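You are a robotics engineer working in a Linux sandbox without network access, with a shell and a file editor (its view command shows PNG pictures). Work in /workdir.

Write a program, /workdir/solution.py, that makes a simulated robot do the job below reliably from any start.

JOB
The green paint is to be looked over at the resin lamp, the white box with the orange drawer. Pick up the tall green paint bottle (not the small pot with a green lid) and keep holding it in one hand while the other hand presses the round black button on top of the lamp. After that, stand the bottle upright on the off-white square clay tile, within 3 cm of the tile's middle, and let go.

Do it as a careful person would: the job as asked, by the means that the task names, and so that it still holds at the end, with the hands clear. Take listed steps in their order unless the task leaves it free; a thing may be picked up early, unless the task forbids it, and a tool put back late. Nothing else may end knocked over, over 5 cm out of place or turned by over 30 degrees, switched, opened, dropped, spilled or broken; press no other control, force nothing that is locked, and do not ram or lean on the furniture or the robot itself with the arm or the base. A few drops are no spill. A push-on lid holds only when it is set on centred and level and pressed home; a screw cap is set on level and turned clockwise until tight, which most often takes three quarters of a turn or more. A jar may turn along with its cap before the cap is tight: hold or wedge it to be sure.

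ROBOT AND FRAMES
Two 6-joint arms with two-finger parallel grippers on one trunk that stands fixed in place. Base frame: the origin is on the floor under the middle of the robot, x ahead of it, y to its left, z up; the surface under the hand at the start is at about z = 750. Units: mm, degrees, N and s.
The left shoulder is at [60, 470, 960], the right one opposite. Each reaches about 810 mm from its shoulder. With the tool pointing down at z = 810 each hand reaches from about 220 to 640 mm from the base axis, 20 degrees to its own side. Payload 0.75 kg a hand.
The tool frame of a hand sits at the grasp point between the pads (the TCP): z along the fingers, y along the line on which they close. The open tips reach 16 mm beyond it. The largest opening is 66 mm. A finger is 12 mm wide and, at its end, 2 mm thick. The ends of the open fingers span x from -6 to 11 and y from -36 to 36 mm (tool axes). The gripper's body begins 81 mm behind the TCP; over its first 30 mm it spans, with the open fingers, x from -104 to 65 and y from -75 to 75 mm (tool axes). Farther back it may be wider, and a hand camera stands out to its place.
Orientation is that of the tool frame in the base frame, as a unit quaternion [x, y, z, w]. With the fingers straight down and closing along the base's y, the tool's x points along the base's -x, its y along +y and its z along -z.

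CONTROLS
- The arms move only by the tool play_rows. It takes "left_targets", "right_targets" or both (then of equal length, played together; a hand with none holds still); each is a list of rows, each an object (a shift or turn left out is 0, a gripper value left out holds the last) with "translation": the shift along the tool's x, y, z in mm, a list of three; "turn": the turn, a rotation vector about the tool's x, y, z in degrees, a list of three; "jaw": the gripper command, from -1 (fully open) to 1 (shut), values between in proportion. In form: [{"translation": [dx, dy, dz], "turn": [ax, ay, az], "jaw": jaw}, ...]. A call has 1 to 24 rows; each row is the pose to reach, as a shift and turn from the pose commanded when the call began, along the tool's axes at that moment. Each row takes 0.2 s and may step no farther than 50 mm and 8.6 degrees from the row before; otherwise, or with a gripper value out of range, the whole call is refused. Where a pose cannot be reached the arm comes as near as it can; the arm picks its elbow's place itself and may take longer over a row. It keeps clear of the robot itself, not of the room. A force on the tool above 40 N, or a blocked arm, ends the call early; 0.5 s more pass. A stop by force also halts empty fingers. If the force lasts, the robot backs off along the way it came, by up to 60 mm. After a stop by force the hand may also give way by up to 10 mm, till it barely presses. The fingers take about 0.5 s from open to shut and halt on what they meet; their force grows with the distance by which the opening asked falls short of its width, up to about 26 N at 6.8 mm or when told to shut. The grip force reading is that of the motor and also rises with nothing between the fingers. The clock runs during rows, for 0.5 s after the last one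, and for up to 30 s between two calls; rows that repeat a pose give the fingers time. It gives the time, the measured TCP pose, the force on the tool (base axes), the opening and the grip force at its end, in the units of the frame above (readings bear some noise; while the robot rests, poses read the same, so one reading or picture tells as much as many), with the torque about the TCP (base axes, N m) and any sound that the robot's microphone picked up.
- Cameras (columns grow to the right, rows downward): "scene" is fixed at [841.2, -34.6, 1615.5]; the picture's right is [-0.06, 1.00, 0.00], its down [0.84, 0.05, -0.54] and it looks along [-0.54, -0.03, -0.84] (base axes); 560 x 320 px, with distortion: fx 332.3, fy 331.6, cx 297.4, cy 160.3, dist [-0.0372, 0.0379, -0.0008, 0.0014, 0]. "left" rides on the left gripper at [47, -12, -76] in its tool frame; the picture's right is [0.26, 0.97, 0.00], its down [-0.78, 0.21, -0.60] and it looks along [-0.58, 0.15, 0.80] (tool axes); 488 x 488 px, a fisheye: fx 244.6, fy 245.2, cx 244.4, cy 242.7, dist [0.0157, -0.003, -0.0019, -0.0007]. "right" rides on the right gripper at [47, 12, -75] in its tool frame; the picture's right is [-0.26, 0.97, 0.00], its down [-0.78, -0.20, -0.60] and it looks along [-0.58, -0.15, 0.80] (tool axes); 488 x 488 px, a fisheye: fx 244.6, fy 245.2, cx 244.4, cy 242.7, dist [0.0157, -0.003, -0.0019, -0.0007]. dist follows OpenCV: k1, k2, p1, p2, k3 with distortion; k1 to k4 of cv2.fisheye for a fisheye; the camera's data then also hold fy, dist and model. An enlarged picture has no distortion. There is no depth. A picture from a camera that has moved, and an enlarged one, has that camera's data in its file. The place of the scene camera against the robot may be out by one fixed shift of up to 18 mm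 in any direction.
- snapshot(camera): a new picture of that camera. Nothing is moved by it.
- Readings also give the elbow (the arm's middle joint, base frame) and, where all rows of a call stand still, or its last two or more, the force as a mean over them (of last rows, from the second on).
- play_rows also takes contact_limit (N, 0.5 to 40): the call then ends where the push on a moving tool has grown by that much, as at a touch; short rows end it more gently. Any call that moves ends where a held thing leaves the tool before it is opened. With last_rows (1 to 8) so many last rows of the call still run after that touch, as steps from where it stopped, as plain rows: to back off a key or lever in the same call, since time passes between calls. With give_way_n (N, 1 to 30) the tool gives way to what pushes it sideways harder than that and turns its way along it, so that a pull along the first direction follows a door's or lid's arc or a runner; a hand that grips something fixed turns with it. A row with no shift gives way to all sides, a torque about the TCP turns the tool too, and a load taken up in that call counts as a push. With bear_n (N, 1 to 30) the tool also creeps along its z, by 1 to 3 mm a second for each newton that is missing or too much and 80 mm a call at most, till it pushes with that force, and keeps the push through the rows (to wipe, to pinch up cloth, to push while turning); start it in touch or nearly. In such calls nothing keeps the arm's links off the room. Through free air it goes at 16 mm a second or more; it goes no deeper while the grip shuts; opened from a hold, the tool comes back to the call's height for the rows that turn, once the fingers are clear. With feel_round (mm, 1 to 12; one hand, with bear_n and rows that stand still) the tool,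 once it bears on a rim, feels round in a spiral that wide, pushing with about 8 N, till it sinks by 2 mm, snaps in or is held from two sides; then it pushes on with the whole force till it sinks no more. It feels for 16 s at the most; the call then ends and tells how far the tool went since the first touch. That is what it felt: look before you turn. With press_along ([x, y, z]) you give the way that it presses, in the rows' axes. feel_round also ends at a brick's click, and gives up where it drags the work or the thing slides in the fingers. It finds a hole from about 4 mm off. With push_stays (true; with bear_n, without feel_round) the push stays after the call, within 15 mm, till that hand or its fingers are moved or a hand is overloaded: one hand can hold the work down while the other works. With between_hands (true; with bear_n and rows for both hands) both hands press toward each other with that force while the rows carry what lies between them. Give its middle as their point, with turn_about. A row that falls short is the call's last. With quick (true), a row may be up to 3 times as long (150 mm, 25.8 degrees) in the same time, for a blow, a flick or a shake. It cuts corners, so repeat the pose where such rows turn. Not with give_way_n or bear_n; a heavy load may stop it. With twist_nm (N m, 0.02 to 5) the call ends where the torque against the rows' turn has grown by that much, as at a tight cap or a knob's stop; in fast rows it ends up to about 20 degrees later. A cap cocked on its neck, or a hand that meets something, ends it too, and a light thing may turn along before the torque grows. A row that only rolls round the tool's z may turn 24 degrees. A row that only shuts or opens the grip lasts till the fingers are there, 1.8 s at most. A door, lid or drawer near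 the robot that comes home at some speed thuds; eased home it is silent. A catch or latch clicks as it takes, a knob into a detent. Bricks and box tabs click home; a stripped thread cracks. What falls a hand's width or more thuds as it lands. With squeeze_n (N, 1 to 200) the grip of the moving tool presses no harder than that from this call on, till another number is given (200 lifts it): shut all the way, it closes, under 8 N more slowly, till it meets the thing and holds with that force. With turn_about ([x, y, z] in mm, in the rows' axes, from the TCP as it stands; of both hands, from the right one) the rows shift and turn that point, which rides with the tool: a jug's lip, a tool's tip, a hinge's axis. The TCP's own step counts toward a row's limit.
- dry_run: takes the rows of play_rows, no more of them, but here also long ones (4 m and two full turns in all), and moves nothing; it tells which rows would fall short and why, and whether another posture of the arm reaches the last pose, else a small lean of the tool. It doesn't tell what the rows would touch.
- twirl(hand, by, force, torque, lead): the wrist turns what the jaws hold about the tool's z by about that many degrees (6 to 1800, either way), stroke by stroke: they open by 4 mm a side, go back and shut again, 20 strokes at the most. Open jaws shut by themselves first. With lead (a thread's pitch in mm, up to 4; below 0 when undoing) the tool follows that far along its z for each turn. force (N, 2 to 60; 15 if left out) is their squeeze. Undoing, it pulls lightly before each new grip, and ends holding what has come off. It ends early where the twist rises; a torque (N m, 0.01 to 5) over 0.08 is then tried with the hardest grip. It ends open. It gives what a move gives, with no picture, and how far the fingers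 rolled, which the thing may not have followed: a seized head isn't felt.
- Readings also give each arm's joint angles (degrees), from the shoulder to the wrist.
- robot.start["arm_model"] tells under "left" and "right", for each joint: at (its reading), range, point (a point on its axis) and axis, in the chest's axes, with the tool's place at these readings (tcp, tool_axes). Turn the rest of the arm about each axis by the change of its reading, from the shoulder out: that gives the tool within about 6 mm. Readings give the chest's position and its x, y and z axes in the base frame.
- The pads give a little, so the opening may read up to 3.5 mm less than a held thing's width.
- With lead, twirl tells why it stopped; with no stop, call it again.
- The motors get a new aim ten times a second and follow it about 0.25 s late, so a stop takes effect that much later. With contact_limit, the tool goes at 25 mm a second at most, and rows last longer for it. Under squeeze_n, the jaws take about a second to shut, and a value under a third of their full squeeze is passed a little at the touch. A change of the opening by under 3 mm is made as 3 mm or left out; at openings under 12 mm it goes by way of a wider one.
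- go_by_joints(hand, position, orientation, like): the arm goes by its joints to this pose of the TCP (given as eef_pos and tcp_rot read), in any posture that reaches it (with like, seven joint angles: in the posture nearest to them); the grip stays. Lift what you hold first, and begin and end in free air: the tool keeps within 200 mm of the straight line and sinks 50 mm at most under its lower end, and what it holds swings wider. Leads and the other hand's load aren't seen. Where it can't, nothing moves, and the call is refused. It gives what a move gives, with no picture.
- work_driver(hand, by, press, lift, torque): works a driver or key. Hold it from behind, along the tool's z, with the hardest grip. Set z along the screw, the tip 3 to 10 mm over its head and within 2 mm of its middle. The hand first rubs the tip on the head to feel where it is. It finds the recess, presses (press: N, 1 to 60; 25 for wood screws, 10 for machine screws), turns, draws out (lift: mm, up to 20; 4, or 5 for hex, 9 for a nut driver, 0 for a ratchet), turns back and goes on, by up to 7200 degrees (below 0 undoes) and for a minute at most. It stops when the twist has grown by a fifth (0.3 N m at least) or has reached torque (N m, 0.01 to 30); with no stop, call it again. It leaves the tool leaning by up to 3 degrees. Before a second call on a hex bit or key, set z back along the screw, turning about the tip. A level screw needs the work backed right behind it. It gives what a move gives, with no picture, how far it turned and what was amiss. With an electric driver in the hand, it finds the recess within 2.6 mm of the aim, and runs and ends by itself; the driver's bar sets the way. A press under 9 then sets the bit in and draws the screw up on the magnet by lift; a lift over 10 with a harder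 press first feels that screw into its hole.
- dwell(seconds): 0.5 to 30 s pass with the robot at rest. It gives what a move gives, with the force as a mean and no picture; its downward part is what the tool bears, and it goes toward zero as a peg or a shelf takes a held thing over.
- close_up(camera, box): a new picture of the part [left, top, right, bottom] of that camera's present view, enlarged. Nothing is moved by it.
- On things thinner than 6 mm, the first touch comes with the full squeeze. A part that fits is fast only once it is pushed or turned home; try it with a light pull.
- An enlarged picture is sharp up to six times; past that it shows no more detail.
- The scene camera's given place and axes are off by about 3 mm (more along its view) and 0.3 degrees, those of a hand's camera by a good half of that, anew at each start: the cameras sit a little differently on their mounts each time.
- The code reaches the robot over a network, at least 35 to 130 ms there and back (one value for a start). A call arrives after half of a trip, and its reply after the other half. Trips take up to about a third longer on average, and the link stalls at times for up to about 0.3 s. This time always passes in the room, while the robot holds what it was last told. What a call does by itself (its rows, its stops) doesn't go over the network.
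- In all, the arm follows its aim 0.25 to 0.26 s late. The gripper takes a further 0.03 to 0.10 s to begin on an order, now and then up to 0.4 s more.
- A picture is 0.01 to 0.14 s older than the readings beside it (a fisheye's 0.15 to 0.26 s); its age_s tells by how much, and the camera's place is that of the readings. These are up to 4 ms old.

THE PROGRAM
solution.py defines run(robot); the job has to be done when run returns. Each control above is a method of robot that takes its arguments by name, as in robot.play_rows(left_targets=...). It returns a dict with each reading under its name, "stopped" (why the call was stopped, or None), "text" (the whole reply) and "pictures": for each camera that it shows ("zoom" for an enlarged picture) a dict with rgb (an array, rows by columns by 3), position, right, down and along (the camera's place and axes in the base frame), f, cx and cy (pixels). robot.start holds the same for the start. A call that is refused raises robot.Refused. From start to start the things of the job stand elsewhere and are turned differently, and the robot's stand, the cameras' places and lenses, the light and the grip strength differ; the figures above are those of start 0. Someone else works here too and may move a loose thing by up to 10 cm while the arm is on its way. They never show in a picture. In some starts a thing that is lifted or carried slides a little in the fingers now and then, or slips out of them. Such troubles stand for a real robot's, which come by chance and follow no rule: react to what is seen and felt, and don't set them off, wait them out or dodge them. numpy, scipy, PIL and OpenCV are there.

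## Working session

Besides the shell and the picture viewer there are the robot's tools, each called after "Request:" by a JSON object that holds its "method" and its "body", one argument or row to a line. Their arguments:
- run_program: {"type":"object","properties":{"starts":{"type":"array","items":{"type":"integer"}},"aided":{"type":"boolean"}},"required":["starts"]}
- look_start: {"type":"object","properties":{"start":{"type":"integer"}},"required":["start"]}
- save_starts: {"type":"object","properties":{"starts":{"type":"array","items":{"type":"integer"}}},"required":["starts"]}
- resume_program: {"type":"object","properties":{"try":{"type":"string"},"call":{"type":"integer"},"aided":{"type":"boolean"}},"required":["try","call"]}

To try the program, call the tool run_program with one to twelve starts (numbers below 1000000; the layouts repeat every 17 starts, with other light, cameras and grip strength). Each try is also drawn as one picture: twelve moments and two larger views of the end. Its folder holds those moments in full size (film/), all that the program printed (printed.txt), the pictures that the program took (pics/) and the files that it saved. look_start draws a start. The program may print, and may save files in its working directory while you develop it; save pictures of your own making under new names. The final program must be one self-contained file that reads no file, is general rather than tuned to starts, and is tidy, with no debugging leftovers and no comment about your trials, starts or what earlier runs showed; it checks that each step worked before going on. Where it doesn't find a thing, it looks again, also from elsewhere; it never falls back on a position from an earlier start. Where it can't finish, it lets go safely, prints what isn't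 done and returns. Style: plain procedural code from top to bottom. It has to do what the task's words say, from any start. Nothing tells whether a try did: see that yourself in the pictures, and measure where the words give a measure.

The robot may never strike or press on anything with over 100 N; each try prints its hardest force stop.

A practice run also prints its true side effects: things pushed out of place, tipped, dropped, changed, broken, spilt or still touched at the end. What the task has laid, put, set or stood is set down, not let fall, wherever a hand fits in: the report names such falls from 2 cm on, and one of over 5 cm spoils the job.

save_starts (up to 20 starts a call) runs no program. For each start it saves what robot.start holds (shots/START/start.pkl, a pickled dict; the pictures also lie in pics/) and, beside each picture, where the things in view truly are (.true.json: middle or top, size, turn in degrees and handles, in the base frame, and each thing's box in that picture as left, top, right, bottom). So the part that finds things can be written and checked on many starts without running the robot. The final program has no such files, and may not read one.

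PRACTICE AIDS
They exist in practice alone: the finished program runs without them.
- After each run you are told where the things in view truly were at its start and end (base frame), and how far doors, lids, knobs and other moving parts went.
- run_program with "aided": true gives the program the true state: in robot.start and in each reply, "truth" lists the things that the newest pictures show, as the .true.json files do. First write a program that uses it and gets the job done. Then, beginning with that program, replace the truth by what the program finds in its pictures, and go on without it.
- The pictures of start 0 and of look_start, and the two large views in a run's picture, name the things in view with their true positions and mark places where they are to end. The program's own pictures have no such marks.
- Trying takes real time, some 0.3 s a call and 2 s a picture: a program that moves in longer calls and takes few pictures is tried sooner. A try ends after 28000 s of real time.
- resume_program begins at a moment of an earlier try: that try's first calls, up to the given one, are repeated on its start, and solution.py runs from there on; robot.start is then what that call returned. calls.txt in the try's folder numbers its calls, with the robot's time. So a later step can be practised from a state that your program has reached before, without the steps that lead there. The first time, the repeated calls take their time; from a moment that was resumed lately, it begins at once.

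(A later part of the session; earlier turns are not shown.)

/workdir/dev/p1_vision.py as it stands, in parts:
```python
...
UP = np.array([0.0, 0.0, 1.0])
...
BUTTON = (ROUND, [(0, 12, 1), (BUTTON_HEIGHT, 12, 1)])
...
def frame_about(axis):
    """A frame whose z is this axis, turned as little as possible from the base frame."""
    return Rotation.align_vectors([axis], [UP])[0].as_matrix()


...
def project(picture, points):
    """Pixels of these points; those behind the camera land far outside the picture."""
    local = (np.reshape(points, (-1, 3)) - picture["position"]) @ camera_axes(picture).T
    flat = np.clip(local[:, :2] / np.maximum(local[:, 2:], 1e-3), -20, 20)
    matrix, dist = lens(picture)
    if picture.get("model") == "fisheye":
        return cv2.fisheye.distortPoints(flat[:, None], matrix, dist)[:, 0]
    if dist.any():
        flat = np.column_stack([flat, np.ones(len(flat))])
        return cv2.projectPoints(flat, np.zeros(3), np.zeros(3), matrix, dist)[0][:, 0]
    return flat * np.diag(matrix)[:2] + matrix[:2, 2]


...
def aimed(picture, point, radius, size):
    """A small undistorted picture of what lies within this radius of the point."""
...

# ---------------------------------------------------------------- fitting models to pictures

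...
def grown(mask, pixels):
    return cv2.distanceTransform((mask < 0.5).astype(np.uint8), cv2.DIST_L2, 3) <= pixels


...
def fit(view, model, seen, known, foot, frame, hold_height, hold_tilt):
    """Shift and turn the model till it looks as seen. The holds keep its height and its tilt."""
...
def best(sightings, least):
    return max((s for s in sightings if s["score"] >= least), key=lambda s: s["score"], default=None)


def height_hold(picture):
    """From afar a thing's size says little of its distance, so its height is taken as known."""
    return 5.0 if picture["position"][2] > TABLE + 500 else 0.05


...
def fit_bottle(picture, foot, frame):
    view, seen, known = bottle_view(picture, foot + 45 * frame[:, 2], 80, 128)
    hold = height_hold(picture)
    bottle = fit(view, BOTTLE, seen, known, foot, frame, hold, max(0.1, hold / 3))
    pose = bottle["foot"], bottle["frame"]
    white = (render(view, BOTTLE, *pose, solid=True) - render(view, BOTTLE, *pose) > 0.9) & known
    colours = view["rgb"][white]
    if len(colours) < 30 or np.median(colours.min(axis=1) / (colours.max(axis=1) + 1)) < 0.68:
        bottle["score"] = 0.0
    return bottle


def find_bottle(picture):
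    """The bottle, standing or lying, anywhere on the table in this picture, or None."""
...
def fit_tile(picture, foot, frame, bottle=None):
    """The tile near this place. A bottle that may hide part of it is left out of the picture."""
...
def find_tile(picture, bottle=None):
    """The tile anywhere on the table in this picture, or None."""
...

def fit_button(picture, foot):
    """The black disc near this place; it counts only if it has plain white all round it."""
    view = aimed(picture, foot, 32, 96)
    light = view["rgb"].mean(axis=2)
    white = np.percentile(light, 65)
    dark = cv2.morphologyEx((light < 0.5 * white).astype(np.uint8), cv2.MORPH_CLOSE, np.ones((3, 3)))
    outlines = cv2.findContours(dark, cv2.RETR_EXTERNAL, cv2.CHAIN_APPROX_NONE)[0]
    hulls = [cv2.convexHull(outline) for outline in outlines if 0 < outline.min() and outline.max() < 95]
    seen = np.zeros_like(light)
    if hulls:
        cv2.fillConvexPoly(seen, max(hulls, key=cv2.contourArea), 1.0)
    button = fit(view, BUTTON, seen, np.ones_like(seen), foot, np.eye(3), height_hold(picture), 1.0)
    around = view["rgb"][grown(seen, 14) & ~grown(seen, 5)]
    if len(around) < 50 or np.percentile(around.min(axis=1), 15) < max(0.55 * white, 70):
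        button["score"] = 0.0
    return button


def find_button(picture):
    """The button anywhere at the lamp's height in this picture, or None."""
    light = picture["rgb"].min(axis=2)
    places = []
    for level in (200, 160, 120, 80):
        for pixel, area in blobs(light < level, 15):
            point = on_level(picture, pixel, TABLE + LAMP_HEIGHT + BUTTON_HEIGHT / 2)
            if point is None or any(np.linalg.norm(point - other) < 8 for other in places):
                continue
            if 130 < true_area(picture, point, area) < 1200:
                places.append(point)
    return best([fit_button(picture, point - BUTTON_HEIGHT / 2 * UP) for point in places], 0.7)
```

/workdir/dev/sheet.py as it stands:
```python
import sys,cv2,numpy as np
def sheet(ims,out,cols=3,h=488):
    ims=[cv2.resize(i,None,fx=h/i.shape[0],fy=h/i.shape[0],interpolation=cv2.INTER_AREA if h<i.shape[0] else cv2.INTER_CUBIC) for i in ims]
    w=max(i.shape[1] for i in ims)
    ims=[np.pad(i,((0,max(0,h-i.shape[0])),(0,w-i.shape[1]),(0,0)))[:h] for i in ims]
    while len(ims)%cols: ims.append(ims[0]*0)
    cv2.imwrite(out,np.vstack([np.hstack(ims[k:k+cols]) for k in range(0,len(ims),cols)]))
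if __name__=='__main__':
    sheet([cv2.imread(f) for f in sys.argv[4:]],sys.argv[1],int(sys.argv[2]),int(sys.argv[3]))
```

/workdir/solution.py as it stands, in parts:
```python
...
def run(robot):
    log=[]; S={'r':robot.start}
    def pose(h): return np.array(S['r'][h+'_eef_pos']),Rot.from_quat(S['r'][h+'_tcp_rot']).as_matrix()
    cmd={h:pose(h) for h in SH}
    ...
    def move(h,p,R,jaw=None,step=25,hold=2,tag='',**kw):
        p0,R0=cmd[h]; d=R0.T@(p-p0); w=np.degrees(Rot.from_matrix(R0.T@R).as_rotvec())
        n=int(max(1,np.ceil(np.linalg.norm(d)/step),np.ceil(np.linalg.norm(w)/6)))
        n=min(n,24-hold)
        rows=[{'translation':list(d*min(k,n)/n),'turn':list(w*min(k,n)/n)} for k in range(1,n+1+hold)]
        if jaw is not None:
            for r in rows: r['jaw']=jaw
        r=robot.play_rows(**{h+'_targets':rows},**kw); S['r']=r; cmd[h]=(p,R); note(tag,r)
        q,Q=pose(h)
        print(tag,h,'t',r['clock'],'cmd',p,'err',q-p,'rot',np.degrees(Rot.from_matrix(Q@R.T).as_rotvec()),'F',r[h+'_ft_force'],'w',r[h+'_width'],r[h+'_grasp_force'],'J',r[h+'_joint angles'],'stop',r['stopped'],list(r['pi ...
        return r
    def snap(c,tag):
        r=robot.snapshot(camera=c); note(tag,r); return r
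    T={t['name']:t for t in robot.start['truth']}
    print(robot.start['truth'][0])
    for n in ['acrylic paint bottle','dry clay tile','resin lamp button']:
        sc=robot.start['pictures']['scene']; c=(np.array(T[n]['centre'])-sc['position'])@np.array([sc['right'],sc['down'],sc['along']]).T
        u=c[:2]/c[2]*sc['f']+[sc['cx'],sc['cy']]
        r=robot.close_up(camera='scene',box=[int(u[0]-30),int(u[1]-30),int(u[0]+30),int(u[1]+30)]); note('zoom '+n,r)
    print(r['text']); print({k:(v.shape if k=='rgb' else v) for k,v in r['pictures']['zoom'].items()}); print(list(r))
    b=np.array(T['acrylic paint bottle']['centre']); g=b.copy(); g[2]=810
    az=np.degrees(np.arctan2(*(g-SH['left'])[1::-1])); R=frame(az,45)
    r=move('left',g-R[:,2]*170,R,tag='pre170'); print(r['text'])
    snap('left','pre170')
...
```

View /tmp/a.png

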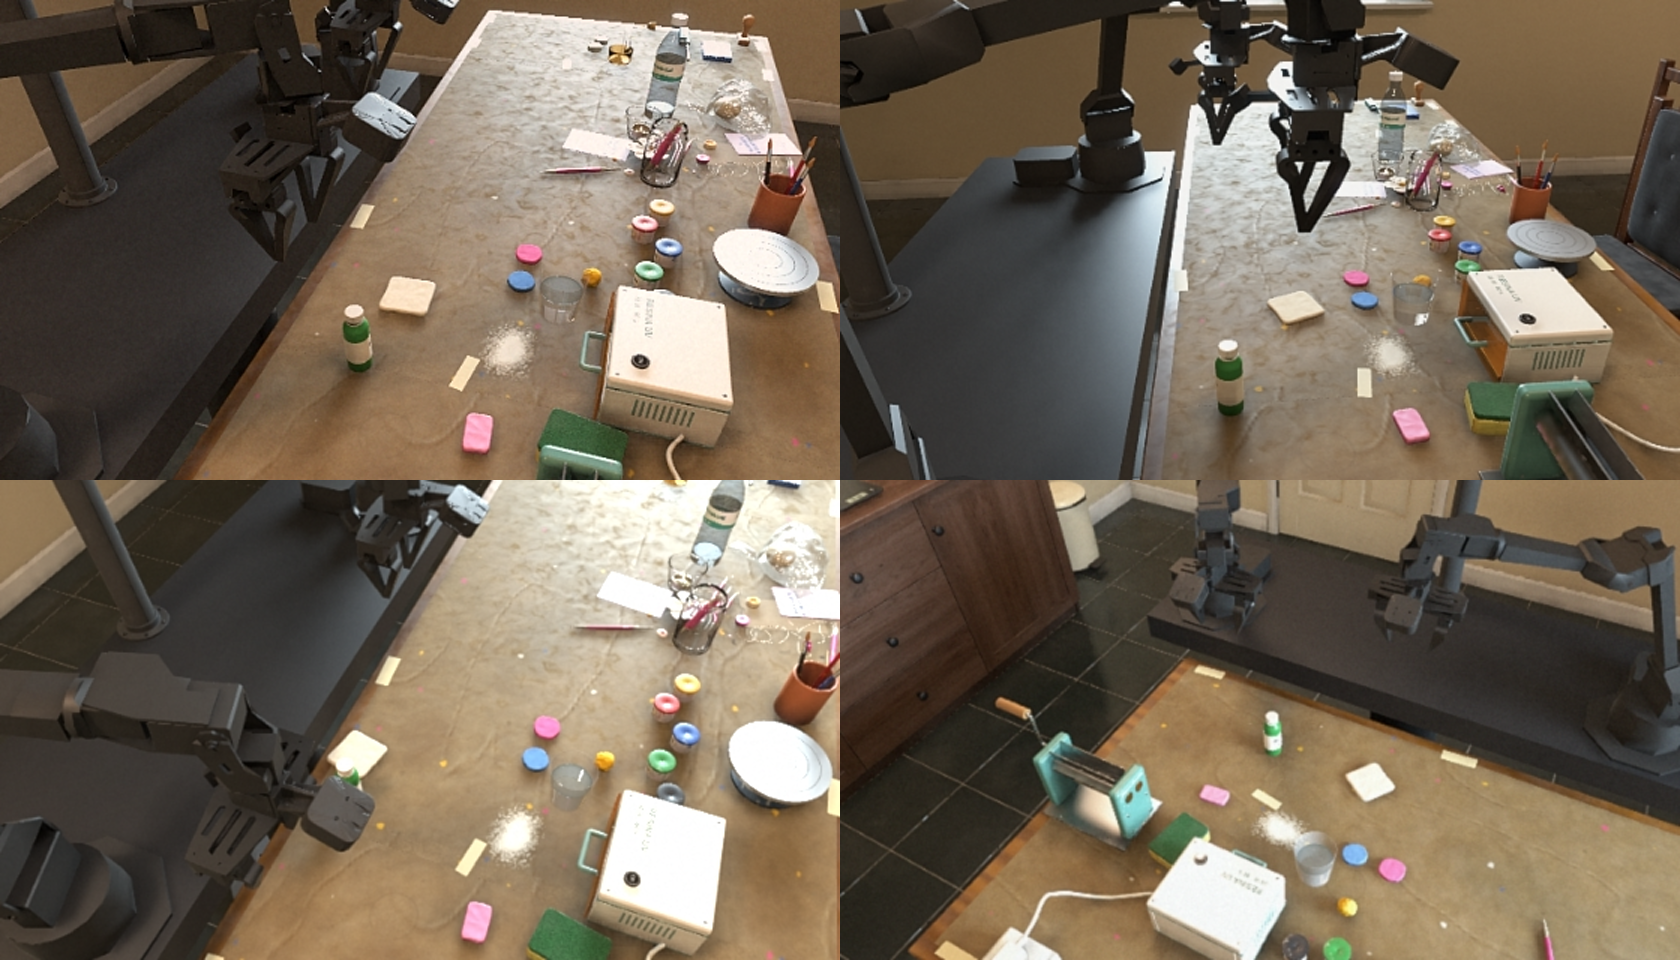

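```bash
cd /workdir && python3 - <<'E'
s=open('dev/p1_vision.py').read()
s=s.replace("np.median(colours.min(axis=1) / (colours.max(axis=1) + 1)) < 0.68","np.percentile(colours.min(axis=1) / (colours.max(axis=1) + 1), 85) < 0.6")
old=s[s.index('def fit_button'):s.index('def find_button')]
new='''def fit_button(picture, foot):
    """The black disc near this place; it counts only if it has plain white all round it."""
    view = aimed(picture, foot, 36, 96)
    light = view["rgb"].max(axis=2)
    white = np.percentile(light, 65)
    sightings = [{"foot": foot, "frame": np.eye(3), "score": 0.0}]
    for level in (0.4, 0.55, 0.7):
        dark = cv2.morphologyEx((light < level * white).astype(np.uint8), cv2.MORPH_CLOSE, np.ones((3, 3)))
        outlines = cv2.findContours(dark, cv2.RETR_EXTERNAL, cv2.CHAIN_APPROX_NONE)[0]
        hulls = [cv2.convexHull(outline) for outline in outlines if 0 < outline.min() and outline.max() < 95]
        if not hulls:
            continue
        seen = cv2.fillConvexPoly(np.zeros_like(light), max(hulls, key=cv2.contourArea), 1.0)
        around = view["rgb"][grown(seen, 12) & ~grown(seen, 5)]
        if seen.sum() > 100 and np.percentile(around.min(axis=1), 15) > max(0.55 * white, 70):
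            sightings.append(fit(view, BUTTON, seen, np.ones_like(seen), foot, np.eye(3), height_hold(picture), 1.0))
    return best(sightings, 0.0)


'''
s=s.replace(old,new)
open('dev/p1_vision.py','w').write(s)
E
cat > dev/x2.py <<'E'

np.set_printoptions(precision=1, suppress=True, linewidth=200)
SH={'left':np.array([60,470,960.]),'right':np.array([60,-470,960.])}
now={}
def pose(h): return np.array(now[h+'_eef_pos']),Rotation.from_quat(now[h+'_tcp_rot']).as_matrix()
def tool_frame(az,tilt):
    az,tilt=np.radians([az,tilt])
    z=np.array([np.sin(tilt)*np.cos(az),np.sin(tilt)*np.sin(az),-np.cos(tilt)]);y=np.array([-np.sin(az),np.cos(az),0])
    return np.column_stack([np.cross(y,z),y,z])
def rep(tag,h,r,p=None):
    q,Q=pose(h)
    extra=[l for l in r['text'].split('\n') if not l.startswith(('left','right','chest','clock'))]
    print(tag,'t',r['clock'],q,'err',None if p is None else q-p,'F',r[h+'_ft_force'],'w',r[h+'_width'],r[h+'_grasp_force'],'J',np.int32(r[h+'_joint angles']),r['stopped'] or '',*extra)
def move(robot,h,p,R=None,jaw=None,step=25,tag='',**kw):
    p0,R0=pose(h); R=R0 if R is None else R
    d=R0.T@(p-p0); w=np.degrees(Rotation.from_matrix(R0.T@R).as_rotvec())
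    n=min(23,int(max(2,np.ceil(np.linalg.norm(d)/step),np.ceil(np.linalg.norm(w)/5))))
    fr=[(3-2*k/n)*(k/n)**2 for k in range(1,n+1)]+[1]
    rows=[{'translation':list(d*f),'turn':list(w*f)} for f in fr]
    if jaw is not None:
        for r in rows: r['jaw']=jaw
    r=robot.play_rows(**{h+'_targets':rows},**kw); now.update(r); rep(tag,h,r,p); return r
def still(robot,h,n,tag,jaw=None,**kw):
    r=robot.play_rows(**{h+'_targets':[{'translation':[0,0,0]} if jaw is None else {'jaw':jaw}]*n},**kw); now.update(r); rep(tag,h,r); return r
def snap(robot,c): return robot.snapshot(camera=c)['pictures'][c]
def zoom(robot,c,pic,point,radius):
    u=project(pic,point)[0]; k=radius*pic['f']/np.linalg.norm(point-pic['position'])
    H,W=pic['rgb'].shape[:2]
    return robot.close_up(camera=c,box=[int(max(0,u[0]-k)),int(max(0,u[1]-k)),int(min(W,u[0]+k)),int(min(H,u[1]+k))])['pictures']['zoom']
def show(n,s,h=None):
    if s is None: print('   ',n,None); return
    print('   ',n,s['foot'],'axis',np.degrees(s['frame'][:2,2]),round(s['score'],2),'' if h is None else ('tool',pose(h)[1].T@(s['foot']-pose(h)[0]),np.degrees(pose(h)[1].T@s['frame'][:,2])))
def run(robot):
    now.update(robot.start)
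    T={t['name']:np.array(t['centre']) for t in robot.start['truth']}
    move(robot,'right',np.array([330,-440,1080.]),tool_frame(10,10),tag='park')
    sc=snap(robot,'scene')
    for p in (T['acrylic paint bottle'],T['dry clay tile'],T['resin lamp button'],T['rinsing cup']+[-70,-100,-38]): zoom(robot,'scene',sc,p,90)
    snap(robot,'right')
    foot=T['acrylic paint bottle']-[0,0,49]; g=foot+62*UP
    az=np.degrees(np.arctan2(*(g-SH['left'])[1::-1])); R=tool_frame(az-18,55)
    move(robot,'left',g-R[:,2]*140,R,tag='pre')
    b=find_bottle(snap(robot,'left')); show('bottle',b,'left')
    for d in (70,30,-3):
        g=b['foot']+62*b['frame'][:,2]
        R2=frame_about(b['frame'][:,2])@R
        move(robot,'left',g-R2[:,2]*d,R2,tag=f'pre{d}',step=12)
        b=fit_bottle(snap(robot,'left'),b['foot'],b['frame']); show('bottle',b,'left')
    up=b['frame'][:,2]
    still(robot,'left',1,'grip',jaw=1)
    b=fit_bottle(snap(robot,'left'),b['foot'],b['frame']); show('bottle',b,'left')
    p,Q=pose('left'); hf,hF=Q.T@(b['foot']-p),Q.T@b['frame']
    def held(pic):
        p,Q=pose('left'); b=fit_bottle(pic,p+Q@hf,Q@hF); show('held',b,'left'); return b
    move(robot,'left',p+65*UP,tag='lift',step=12); held(snap(robot,'left'))
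    bt=T['resin lamp button']+[0,0,1]
    az=np.degrees(np.arctan2(*(bt-SH['right'])[1::-1])); R=tool_frame(az,50)
    TIP=np.array([9,0,16.])
    move(robot,'right',bt-R@TIP+90*UP-30*R[:,2],R,jaw=1,tag='btn')
    s=find_button(snap(robot,'right')); show('button',s,'right')
    for hh in (35,12,8):
        top=s['foot']+4*UP
        move(robot,'right',top-R@TIP+hh*UP,R,tag=f'btn{hh}',step=12)
        pic=snap(robot,'right')
        s=fit_button(pic,s['foot']); show('button',s,'right')
    zoom(robot,'right',pic,s['foot'],35)
    p,Q=pose('right')
    still(robot,'right',10,'press',bear_n=6,press_along=list(-Q.T@UP))
    snap(robot,'right'); snap(robot,'scene')
    move(robot,'right',p+50*UP,tag='up',step=12)
    snap(robot,'right'); snap(robot,'scene')
    b=held(snap(robot,'left'))
    t={'foot':T['dry clay tile']-4*UP,'frame':np.eye(3)}
    az=np.degrees(np.arctan2(*(t['foot']-SH['left'])[1::-1])); p,Q=pose('left')
    R=Rotation.from_euler('z',az-25-np.degrees(np.arctan2(Q[1,2],Q[0,2])),degrees=True).as_matrix()@Q
    for hh in (55,25,8):
        move(robot,'left',t['foot']+(8+hh)*UP-R@hf,R,tag=f'tile{hh}',step=15)
        pic=snap(robot,'left'); b=held(pic); t=fit_tile(pic,t['foot'],frame_about(up),b); show('tile',t,'left')
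    p,Q=pose('left')
    still(robot,'left',8,'down',bear_n=3,press_along=list(-Q.T@UP))
    pic=snap(robot,'left'); b=held(pic); t=fit_tile(pic,t['foot'],frame_about(up),b); show('tile',t,'left')
    still(robot,'left',1,'open',jaw=-1)
    b=held(snap(robot,'left'))
    p,Q=pose('left'); move(robot,'left',p-Q[:,2]*110,tag='back',step=15)
    pic=snap(robot,'left'); b=find_bottle(pic); show('bottle',b); show('tile',find_tile(pic,b))
E
cat dev/p1_vision.py dev/x2.py > solution.py
```

```text
(no output)
```

Request:
{"method": "run_program", "body": {
  "starts": [15],
  "aided": true
}}

```text
start 15: the program ran to its end; ended at 46 s after 47 calls; force stops 0; side effects: stock2 green tipped; picture: runs/004_start15/film.png
truly, at the start (base frame, mm): acrylic paint bottle middle [340.0, -193.0, 799.0], turned -14.0 degrees; resin lamp button middle [685.0, -180.0, 843.0], slid to -0.0 (shut 0.0, open 2.0); dry clay tile middle [239.0, -75.0, 754.0], turned 126.0 degrees; lid middle [340.0, -193.0, 846.0], turned -14.0 degrees; clay roller crank middle [616.0, -493.0, 874.0], turned to 0.0 degrees (shut 0.0, open 360.0); back roller middle [644.0, -445.0, 855.0], turned to 0.0 degrees (shut 0.0, open 360.0); pink polymer clay slab middle [510.0, -270.0, 754.0], turned -84.0 degrees; clay disc middle [511.0, 20.0, 754.0], turned -90.0 degrees; clay disc middle [510.0, 90.0, 754.0], turned -90.0 degrees; rinsing cup middle [575.0, -28.0, 788.0], turned -90.0 degrees; sponge middle [635.0, -265.0, 766.0]; yellow clay ball middle [616.0, 50.0, 763.0]
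truly, at the end (base frame, mm): acrylic paint bottle middle [255.0, -73.0, 774.0], turned 9.0 degrees; resin lamp button middle [677.0, -182.0, 843.0], slid to -0.0 (shut 0.0, open 2.0); dry clay tile middle [236.0, -70.0, 754.0], turned 123.0 degrees; resin lamp middle [713.0, -133.0, 795.0], turned -92.0 degrees; lid middle [248.0, -26.0, 775.0], turned 9.0 degrees; resin lamp drawer middle [676.0, -132.0, 774.0], slid to 0.0 (shut 0.0, open 100.0); sponge middle [635.0, -265.0, 766.0]; resin lamp cord middle [801.0, -324.0, 780.0]; rinsing cup middle [575.0, -28.0, 788.0], turned -90.0 degrees; pink polymer clay slab middle [510.0, -270.0, 754.0], turned -84.0 degrees; back roller middle [644.0, -445.0, 855.0], turned to 0.0 degrees (shut 0.0, open 360.0); yellow clay ball middle [616.0, 50.0, 763.0]; green paint pot lid middle [699.0, 69.0, 779.0], turned -90.0 degrees; clay disc middle [511.0, 20.0, 754.0], turned -90.0 degrees; clay disc middle [510.0, 90.0, 754.0], turned -90.0 degrees; clay roller crank middle [616.0, -493.0, 874.0], turned to 0.0 degrees (shut 0.0, open 360.0)
truly, parts that move: resin lamp button slides from 0 (shut) to 2 (open) mm: -0 at the start, -0 to 0.5 on the way, -0 at the end; clay roller crank turns from 0 (shut) to 360 (open) degrees: 0 at the start, 0 to 0 on the way, 0 at the end; back roller turns from 0 (shut) to 360 (open) degrees: 0 at the start, 0 to 0 on the way, 0 at the end; resin lamp drawer slides from 0 (shut) to 100 (open) mm: 0 at the start, 0 to 0 on the way, 0 at the end
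. ]))
btn8 t 27.0 [ 687.4 -175.9  864.5] err [0.5 0.1 0. ] F [9.0, 2.9, 3.3] w 0.0 20.6 J [25 48  0 65  0 15  0] 
    button [ 696.2 -171.6  835. ] axis [0.5 0.7] 0.93 ('tool', array([16.5,  0.1, 26.3]), array([-44.6,   0.5, -36. ]))
press t 29.9 [ 690.2 -174.5  858.3] err None F [-1.5, -2.3, 11.5] w 0.0 21.1 J [25 49  0 65  0 12  0]  heard: click
up t 31.9 [ 680.5 -178.4  863.9] err [ -6.9  -2.5 -50.6] F [5.4, 0.9, -9.0] w 0.0 21.4 J [25 47  0 65  0 19  0] 
    held [ 343.8 -170.   810.6] axis [ 32.3 -32.8] 0.69 ('tool', array([38.9, -2.5,  9. ]), array([-49.9,  27.6,   5.6]))
tile55 t 35.2 [241.7 -81.7 862.9] err [  0.8   0.3 -11.4] F [8.1, -14.3, -9.4] w 17.4 30.3 J [ 63  33   0  96  78  25 -95] 
    held [244.4 -69.9 817.1] axis [ 22.1 -38.1] 0.71 ('tool', array([42.8,  4.4, 19.9]), array([-52.4,  22.7,   4. ]))
    tile [251.1 -77.1 752. ] axis [3.4 3.1] 0.87 ('tool', array([88.3, 15.1, 66.2]), array([-42.,   0., -39.]))
tile25 t 36.8 [251.  -84.7 865. ] err [-2.  -0.6 18.7] F [-8.2, 11.8, 4.8] w 17.4 29.9 J [  62   33    0   95   84   26 -103] 
    held [254.6 -75.1 818.9] axis [ 21.4 -37. ] 0.72 ('tool', array([42.6,  4.3, 19.8]), array([-52.2,  23.2,   4.7]))
    tile [254.8 -86.9 745.7] axis [1.8 5. ] 0.8 ('tool', array([94. ,  7.7, 73.1]), array([-42.5,  -0.3, -38.4]))
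tile8 t 38.5 [ 259.6 -101.2  846.9] err [ 2.9 -7.4 23.8] F [-6.9, 13.1, 16.2] w 17.1 30.0 J [  62   38    0   91   87   27 -105] 
    held [ 261.  -100.3  797.8] axis [ 23.5 -31.1] 0.67 ('tool', array([40.3,  3.4, 28. ]), array([-51.9,  24.2,  -1.9]))
    tile [247.4 -67.9 753.9] axis [ 2.2 -1.6] 0.97 ('tool', array([ 94.6, -11. ,  29.1]), array([-47.2,  -0. , -32.5]))
down t 41.0 [ 260.  -101.   846.7] err None F [-0.1, -1.0, 7.6] w 17.1 29.6 J [  62   38    0   90   84   27 -103] 
    held [261.4 -98.4 798.3] axis [ 24.2 -29.2] 0.66 ('tool', array([40.3,  3. , 26.8]), array([-51.4,  24.9,  -4.8]))
    tile [247.2 -67.7 754. ] axis [ 2.2 -1.6] 0.97 ('tool', array([ 93.9, -12. ,  30.2]), array([-46.7,   0.1, -33.2]))
open t 42.9 [ 260.  -101.3  847.1] err None F [0.2, -1.4, 1.3] w 65.8 0.1 J [  62   38    0   90   84   27 -103] 
    held [ 273.4 -126.5  773.9] axis [ -1.3 -30.6] 0.24 ('tool', array([43.9, 18. , 62.5]), array([-57.1,  -0.4,  -4.4]))
back t 45.5 [267.8 -11.2 887. ] err [ -2.    2.4 -25.8] F [7.0, -12.9, -7.7] w 65.8 0.0 J [  55   23    0  107   79   32 -103] 
    bottle [ 274.8 -118.1  780.2] axis [-10.6  56.3] 0.95 
    tile [246.8 -69.9 755.7] axis [0.8 0.1] 0.96
```

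```bash
cd /workdir && head -24 runs/004_start15/printed.txt; ls runs/004_start15/pics/*png | xargs -n1 basename | tr '\n' ' '; cd runs/004_start15/pics; python3 ../../../dev/sheet.py /tmp/a.png 5 360 $(ls *left.png | tail -n +2)
```

```text
park t 1.6 [ 332.2 -438.8 1077.9] err [ 2.2  1.2 -2.1] F [13.0, 3.5, 7.2] w 66.1 0.1 J [  5 -22   0 109   1  83  -4] 
pre t 7.0 [328.8 -78.  898.3] err [-1.4  0.7  6. ] F [-7.8, 8.8, 5.4] w 66.1 0.1 J [ 56  32   0  91  80  23 -97] 
    bottle [ 351.4 -187.7  755.4] axis [ 1.8 -1.5] 0.92 ('tool', array([ 54.2,  12. , 172.9]), array([-48. ,   1.8, -31.2]))
pre70 t 9.5 [ 353.1 -132.5  858.5] err [ 3.4  0.8 -0.7] F [-10.7, 16.0, 4.2] w 66.1 0.0 J [ 57  47   0  70  62  25 -76] 
    bottle [ 350.4 -186.7  756.1] axis [ 1.6 -0.9] 0.91 ('tool', array([ 49.9,  -4.7, 104.5]), array([-46.5,   0.1, -33.5]))
pre30 t 11.3 [ 348.8 -163.5  834.9] err [-1.7 -0.  -0.8] F [-9.1, 17.4, 6.6] w 66.1 0.1 J [ 59  54   0  61  59  25 -71] 
    bottle [ 350.4 -185.9  755.3] axis [ 1.8 -1.2] 0.9 ('tool', array([50.9,  2.3, 65.1]), array([-47. ,  -0.1, -32.8]))
pre-3 t 12.8 [ 353.6 -189.9  815.8] err [ 1.1 -0.3  0.3] F [-12.8, 20.0, 6.9] w 66.1 0.0 J [ 60  62   0  48  50  26 -61] 
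    bottle [ 350.6 -186.1  754. ] axis [ 2.1 -2. ] 0.93 ('tool', array([52.3, -1. , 33.3]), array([-47.5,   0.4, -32. ]))
grip t 14.5 [ 353.  -190.8  815.8] err None F [-12.5, 19.0, 7.2] w 31.9 29.6 J [ 60  63   0  48  51  26 -61] 
    bottle [ 351.7 -186.6  754.2] axis [ 4.5 -2. ] 0.89 ('tool', array([52.3,  0.6, 32.8]), array([-47.6,   2.9, -31.7]))
lift t 17.1 [ 349.5 -187.   847.3] err [ -3.5   3.8 -33.5] F [6.9, -11.0, 0.0] w 17.1 30.4 J [ 60  59   0  48  42  31 -52] stopped in row 7 (left hand): the held thing left the tool; the commanded pose is now the measured one stopped in row 7 (left hand): the held thing left the tool; the commanded pose is now the measured one
    held [ 344.  -170.9  810.6] axis [ 32.  -32.9] 0.69 ('tool', array([39.1, -2.4, 10. ]), array([-49.9,  27.6,   5.6]))
btn t 21.5 [ 657.1 -194.6  967.4] err [-1.2 -2.2 -3.1] F [-20.9, -9.7, -1.5] w 0.0 21.2 J [24 33  0 71  0 25  0] 
    button [ 699.3 -174.9  824.4] axis [0.5 0.2] 0.95 ('tool', array([ 77.6,   0.8, 128.9]), array([-43.6,  -0.3, -37.1]))
btn35 t 24.2 [ 693.5 -174.9  880.6] err [0.1 2.8 0. ] F [-22.2, -10.1, 2.8] w 0.0 21.1 J [24 48  0 61  1 19 -1] 
    button [ 692.3 -174.3  834.5] axis [0.7 0.2] 0.95 ('tool', array([35.8,  0.9, 29. ]), array([-44.3,   0. , -36.3]))
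btn12 t 25.6 [ 690.6 -178.   869.3] err [ 4.2 -1.   1.6] F [9.5, 3.4, 3.8] w 0.0 21.4 J [25 48  0 64 -1 16  1] 
    button [ 692.7 -173.3  835.3] axis [ 0.8 -0.1] 0.93 ('tool', array([23.7,  3.4, 24.7]), array([-44.6,  -0.5, -36. ]))
btn8 t 27.0 [ 687.4 -175.9  864.5] err [0.5 0.1 0. ] F [9.0, 2.9, 3.3] w 0.0 20.6 J [25 48  0 65  0 15  0] 
    button [ 696.2 -171.6  835. ] axis [0.5 0.7] 0.93 ('tool', array([16.5,  0.1, 26.3]), array([-44.6,   0.5, -36. ]))
press t 29.9 [ 690.2 -174.5  858.3] err None F [-1.5, -2.3, 11.5] w 0.0 21.1 J [25 49  0 65  0 12  0]  heard: click
up t 31.9 [ 680.5 -178.4  863.9] err [ -6.9  -2.5 -50.6] F [5.4, 0.9, -9.0] w 0.0 21.4 J [25 47  0 65  0 19  0] 
    held [ 343.8 -170.   810.6] axis [ 32.3 -32.8] 0.69 ('tool', array([38.9, -2.5,  9. ]), array([-49.9,  27.6,   5.6]))
000_left.png 000_right.png 000_scene.png 002_scene.png 003_zoom.png 004_zoom.png 005_zoom.png 006_zoom.png 007_right.png 010_left.png 012_left.png 014_left.png 017_left.png 019_left.png 021_left.png 024_right.png 026_right.png 028_right.png 031_right.png 032_zoom.png 034_right.png 035_scene.png 037_right.png 038_scene.png 039_left.png 041_left.png 043_left.png 046_left.png 048_left.png 050_left.png 053_left.png 
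```

View /tmp/a.png

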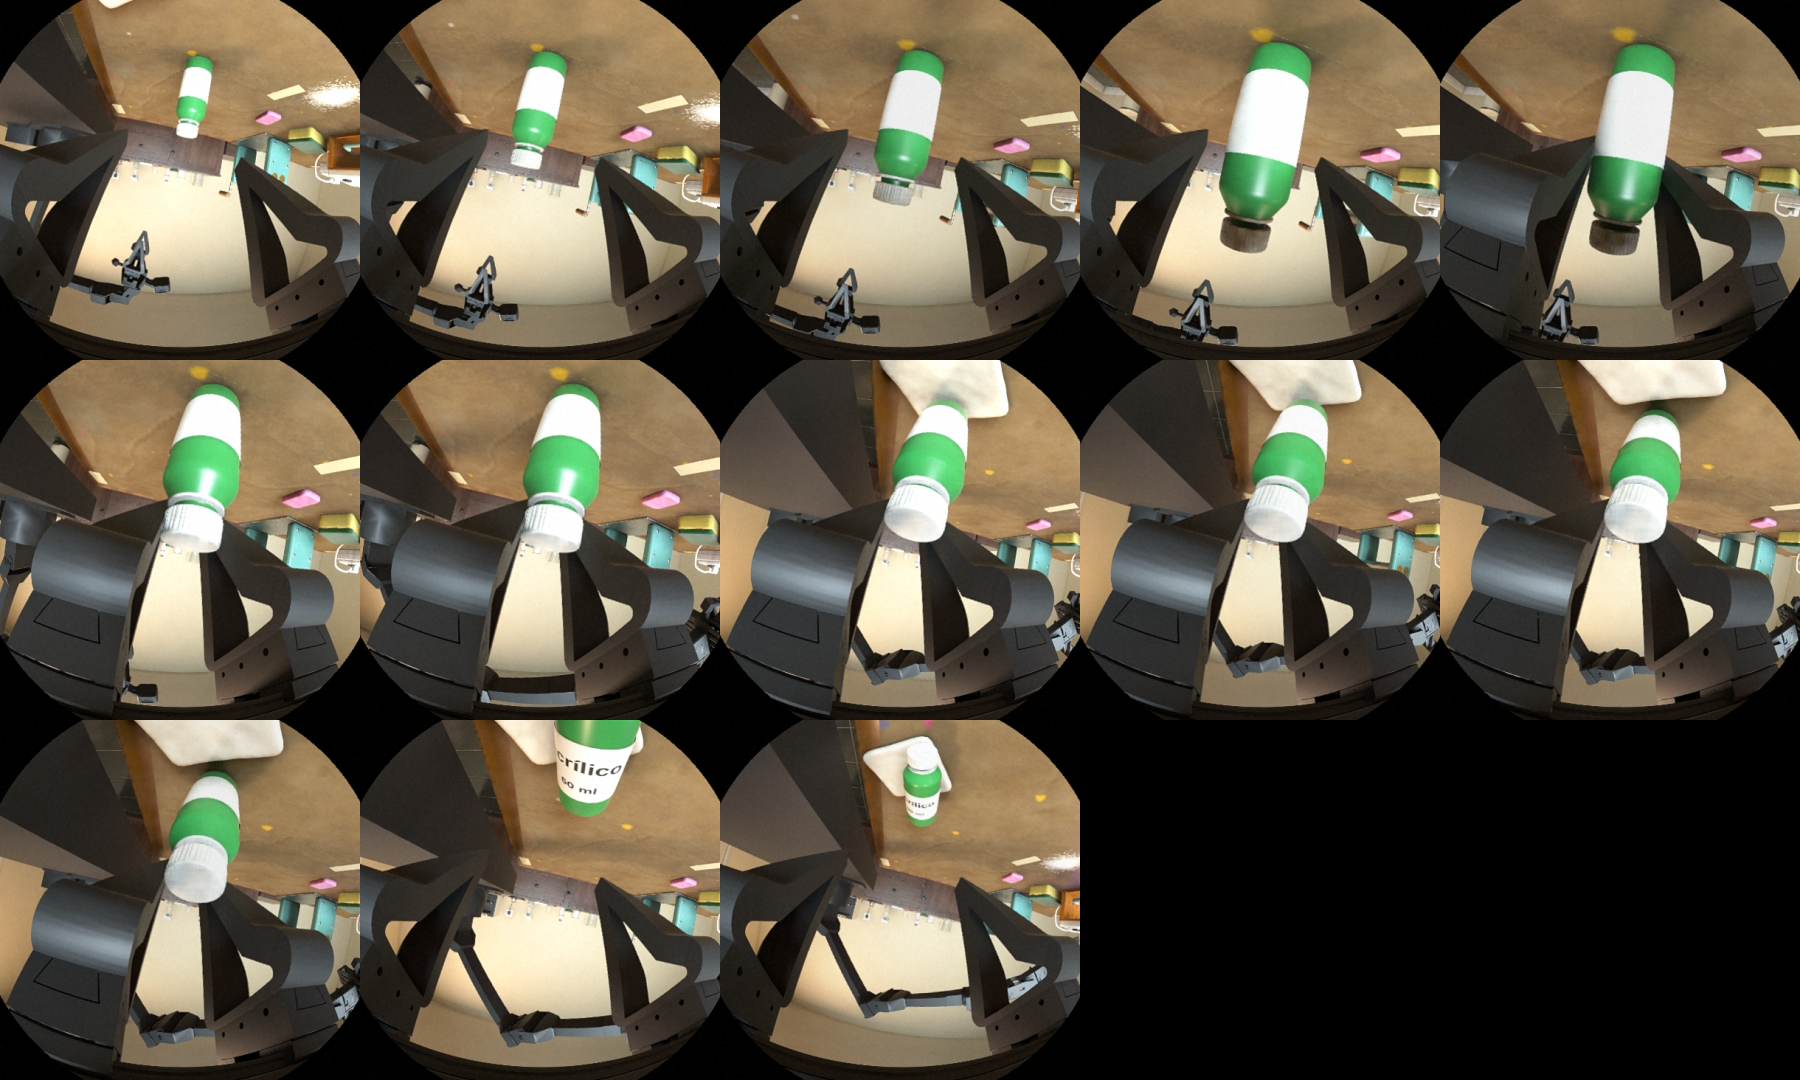

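```bash
cd /workdir/runs/004_start15/pics; python3 ../../../dev/sheet.py /tmp/a.png 3 380 031_right.png 034_right.png 037_right.png 002_scene.png 035_scene.png 038_scene.png
```

```text
(no output)
```

View /tmp/a.png

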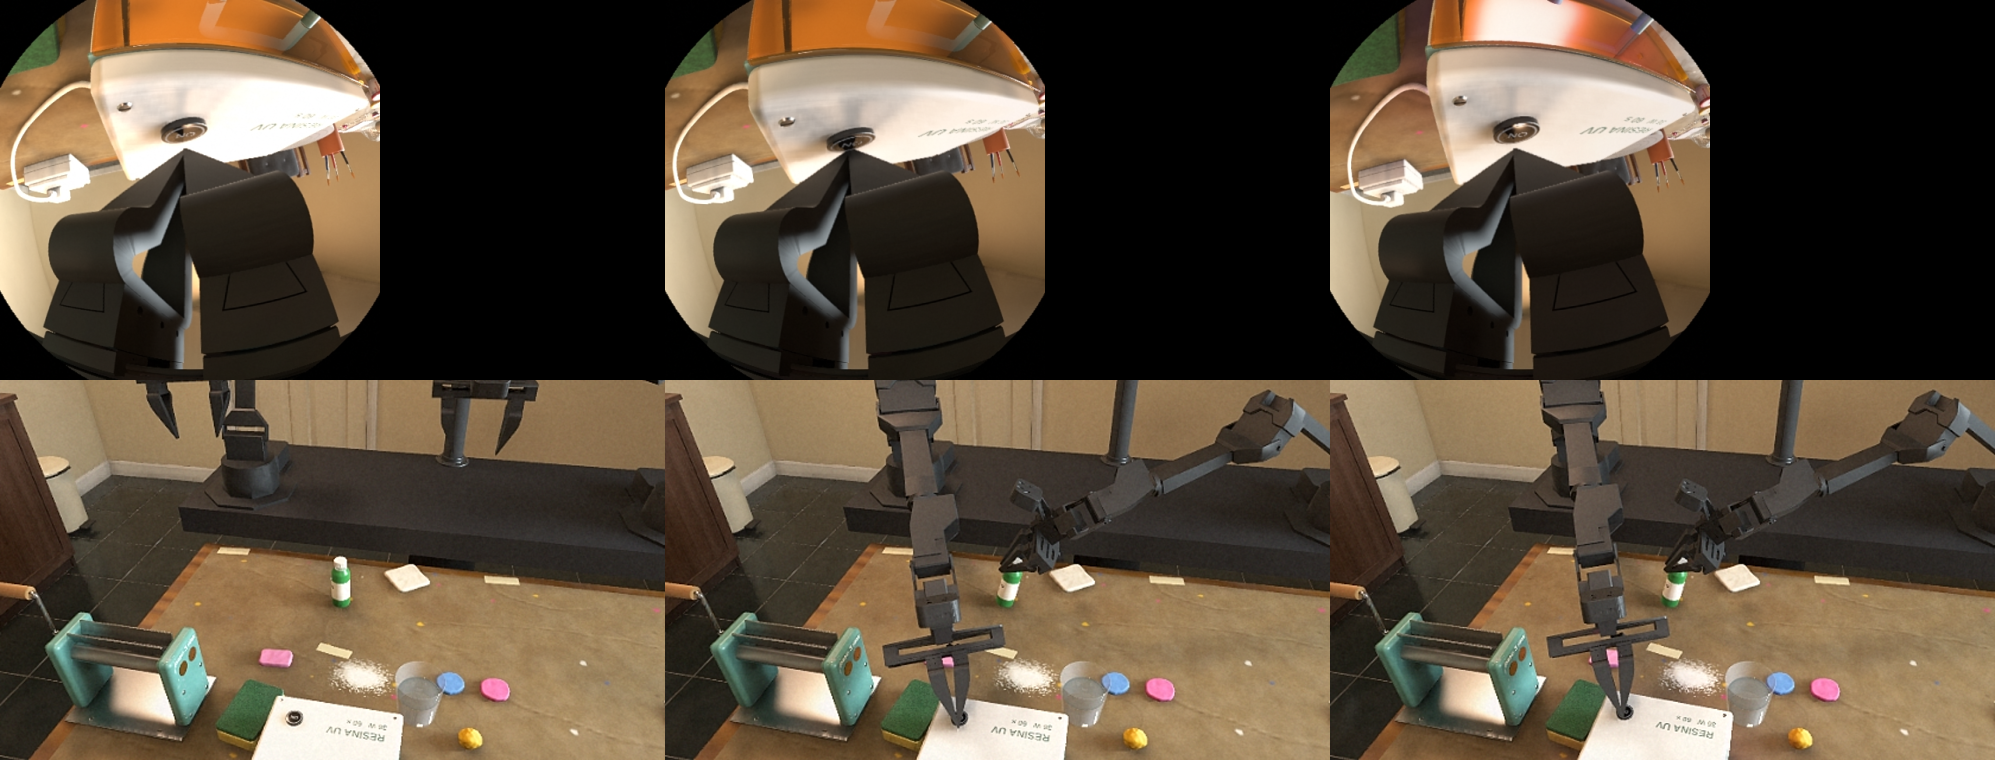

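```bash
cd /workdir && python3 - <<'E'
s=open('dev/x2.py').read()
head=s[:s.index('def run(robot)')]
head=head.replace("def move(robot,h,p,R=None,jaw=None,step=25,tag='',**kw):\n    p0,R0=pose(h); R=R0 if R is None else R",
"cmd={}\ndef move(robot,h,p,R=None,jaw=None,step=25,tag='',keep=False,**kw):\n    p0,R0=cmd[h]; R=R0 if R is None else R; want=p\n    if keep:\n        q,Q=pose(h); p=p+p0-q; R=R@Q.T@R0")
head=head.replace("now.update(r); rep(tag,h,r,p); return r\ndef still","now.update(r); cmd[h]=pose(h) if r['stopped'] else (p,R); rep(tag,h,r,want); return r\ndef still")
head=head.replace("'err',None if p is None else q-p,","'err',None if p is None else q-p,'lag',cmd[h][0]-q,")
open('dev/xh.py','w').write(head)
open('dev/x3.py','w').write(head+'''
def run(robot):
    now.update(robot.start)
    for h in SH: cmd[h]=pose(h)
    T={t['name']:np.array(t['centre']) for t in robot.start['truth']}
    bt=T['resin lamp button']+[0,0,1]
    az=np.degrees(np.arctan2(*(bt-SH['right'])[1::-1])); R=tool_frame(az,45)
    TIP=np.array([9,0,16.])
    move(robot,'right',bt-R@TIP+90*UP-30*R[:,2],R,jaw=1,tag='btn')
    s=find_button(snap(robot,'right')); show('button',s,'right')
    def state():
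        r=robot.snapshot(camera='right'); print('      ',[(t['now'],t['centre']) for t in r['truth'] if t['name']=='resin lamp button'],r['text'][-60:].replace('\\n',' ')); return r['pictures']['right']
    for rep_ in range(2):
        for hh in (40,18,8):
            top=s['foot']+4*UP
            move(robot,'right',top-R@TIP+hh*UP,R,tag=f'btn{hh}',step=12,keep=hh<40)
            s=fit_button(snap(robot,'right'),s['foot']); show('button',s,'right')
        p,Q=pose('right'); extra=0
        for k in range(14):
            r=move(robot,'right',cmd['right'][0]-4*UP,tag=f'step{k}'); state()
            if 'click' in r['text'] or extra: extra+=1
            if extra>1: break
        move(robot,'right',p+50*UP,tag='up',step=30); state()
        r=robot.dwell(seconds=3); print(r['text'][-100:]); state()
        if rep_==0:
            for k in range(3):
                r=robot.dwell(seconds=25); print(r['clock'],'heard' in r['text']); state()
''')
E
cat dev/p1_vision.py dev/x3.py > solution.py
```

```text
(no output)
```

Request:
{"method": "run_program", "body": {
  "starts": [3],
  "aided": true
}}

```text
start 3: the program ran to its end; ended at 140 s after 84 calls; force stops 1, the hardest at 40 N; side effects: none; picture: runs/005_start3/film.png
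truly, at the start (base frame, mm): acrylic paint bottle middle [376.0, -130.0, 799.0], turned 0.0 degrees; resin lamp button middle [685.0, -130.0, 843.0], slid to -0.0 (shut 0.0, open 2.0); dry clay tile middle [394.0, 61.0, 754.0], turned -36.0 degrees; lid middle [376.0, -130.0, 846.0], turned 0.0 degrees; clay disc middle [511.0, 71.0, 754.0], turned -90.0 degrees; clay disc middle [510.0, 141.0, 754.0], turned -90.0 degrees; rinsing cup middle [575.0, 22.0, 788.0], turned -90.0 degrees; yellow clay ball middle [616.0, 100.0, 763.0]; pink polymer clay slab middle [510.0, -220.0, 754.0], turned -84.0 degrees; green paint pot lid middle [699.0, 119.0, 779.0], turned -90.0 degrees; green paint pot middle [699.0, 119.0, 765.0], turned -90.0 degrees; resin pot lid middle [722.0, 59.0, 779.0], turned -90.0 degrees; red paint pot lid middle [688.0, 242.0, 779.0], turned -90.0 degrees; resin lamp drawer middle [683.0, -80.0, 774.0], slid to 0.0 (shut 0.0, open 100.0); resin pot middle [722.0, 59.0, 765.0], turned -90.0 degrees; red paint pot middle [688.0, 242.0, 765.0], turned -90.0 degrees
truly, at the end (base frame, mm): acrylic paint bottle middle [376.0, -130.0, 799.0], turned 0.0 degrees; resin lamp button middle [675.0, -136.0, 843.0], slid to -0.0 (shut 0.0, open 2.0); dry clay tile middle [394.0, 61.0, 754.0], turned -36.0 degrees; resin lamp middle [711.0, -87.0, 795.0], turned -91.0 degrees; resin lamp drawer middle [673.0, -86.0, 774.0], slid to 0.5 (shut 0.0, open 100.0); sponge middle [635.0, -215.0, 766.0]; resin lamp cord middle [801.0, -276.0, 780.0]; rinsing cup middle [575.0, 22.0, 788.0], turned -90.0 degrees; resin pot lid middle [722.0, 59.0, 779.0], turned -90.0 degrees; resin pot middle [722.0, 59.0, 765.0], turned -90.0 degrees; pink polymer clay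 slab middle [510.0, -220.0, 754.0], turned -84.0 degrees; lid middle [376.0, -130.0, 846.0], turned 0.0 degrees; back roller middle [644.0, -395.0, 855.0], turned to 0.0 degrees (shut 0.0, open 360.0); yellow clay ball middle [616.0, 100.0, 763.0]; green paint pot lid middle [699.0, 119.0, 779.0], turned -90.0 degrees; green paint pot middle [699.0, 119.0, 765.0], turned -90.0 degrees
truly, parts that move: resin lamp button slides from 0 (shut) to 2 (open) mm: -0 at the start, -0 to 1.5 on the way, -0 at the end; resin lamp drawer slides from 0 (shut) to 100 (open) mm: 0 at the start, 0 to 0.5 on the way, 0.5 at the end; back roller turns from 0 (shut) to 360 (open) degrees: 0 at the start, 0 to 0 on the way, 0 at the end; clay roller crank turns from 0 (shut) to 360 (open) degrees: 0 at the start, 0 to 0 on the way, 0 at the end
[0.1, 0.4, 6.1] w 0.0 0.0 J [28 54  0 50  0 27  0]  stops so far: 1, the hardest at 40 N
       [(0.1, [680.0, -133.0, 843.0])] taken
step5 t 123.5 [ 686.8 -128.2  863.9] err [ 2.7  2.5 20.8] lag [ -2.7  -2.5 -20.8] F [-5.9, -2.7, 7.5] w 0.0 0.1 J [28 55  0 50  0 27  0]  stops so far: 1, the hardest at 40 N
       [(-0.0, [680.0, -133.0, 843.0])] taken
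step6 t 124.9 [ 687.7 -127.8  863.8] err [ 3.6  2.9 24.7] lag [ -3.6  -2.9 -24.7] F [-8.7, -3.8, 10.1] w 0.0 0.1 J [28 55  0 50  0 26  0]  stops so far: 1, the hardest at 40 N
       [(-0.0, [680.0, -133.0, 843.0])] taken
step7 t 126.2 [ 689.  -127.1  864. ] err [ 4.9  3.6 28.9] lag [ -4.9  -3.6 -28.9] F [2.1, 1.6, 9.6] w 0.0 0.1 J [28 55  0 50  0 26  0]  stops so far: 1, the hardest at 40 N
       [(-0.0, [681.0, -132.0, 843.0])] taken
step8 t 127.5 [ 689.9 -126.7  863.7] err [ 5.8  4.  32.6] lag [ -5.8  -4.  -32.6] F [-7.7, -4.2, 11.4] w 0.0 0.0 J [28 55  0 50  0 25  0]  stops so far: 1, the hardest at 40 N
       [(-0.0, [681.0, -132.0, 843.0])] taken
step9 t 128.9 [ 690.8 -126.5  863.7] err [ 6.7  4.2 36.6] lag [ -6.7  -4.2 -36.6] F [-18.3, -10.0, 12.4] w 0.0 0.1 J [28 55  0 50  0 25  0]  stops so far: 1, the hardest at 40 N
       [(-0.0, [681.0, -132.0, 843.0])] taken
step10 t 130.2 [ 692.1 -125.7  863.4] err [ 8.   5.  40.3] lag [ -8.   -5.  -40.3] F [2.5, 1.5, 14.2] w 0.0 0.1 J [28 55  0 50  0 24  0]  stops so far: 1, the hardest at 40 N
       [(-0.0, [681.0, -132.0, 843.0])] taken
step11 t 131.5 [ 692.8 -125.1  863.5] err [ 8.7  5.6 44.4] lag [ -8.7  -5.6 -44.4] F [-9.8, -4.9, 14.7] w 0.0 0.0 J [28 55  0 50  0 24  0]  stops so far: 1, the hardest at 40 N
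       [(-0.0, [681.0, -132.0, 843.0])] taken
step12 t 132.9 [ 693.7 -124.9  863.4] err [ 9.6  5.8 48.3] lag [ -9.6  -5.8 -48.3] F [-17.5, -8.8, 16.5] w 0.0 0.1 J [28 55  0 50  0 23  0]  stops so far: 1, the hardest at 40 N
       [(-0.0, [681.0, -132.0, 843.0])] taken
step13 t 134.2 [ 694.4 -124.5  863.4] err [10.3  6.2 52.3] lag [-10.3  -6.2 -52.3] F [-14.1, -7.3, 16.9] w 0.0 0.0 J [28 56  0 50  0 23  0]  stops so far: 1, the hardest at 40 N
       [(-0.0, [681.0, -132.0, 843.0])] taken
up t 135.9 [ 681.  -132.   898.8] err [ -2.   -2.8 -24.7] lag [ 2.   2.8 24.7] F [-3.6, -2.8, -9.2] w 0.0 0.0 J [28 52  0 46  0 37  0]  stops so far: 1, the hardest at 40 N
       [(-0.0, [675.0, -136.0, 843.0])] taken
chest axes: [[1.0, 0.0, 0.0], [0.0, 1.0, 0.0], [0.0, 0.0, 1.0]]
stops so far: 1, the hardest at 40 N
       [(-0.0, [675.0, -136.0, 843.0])] taken
```

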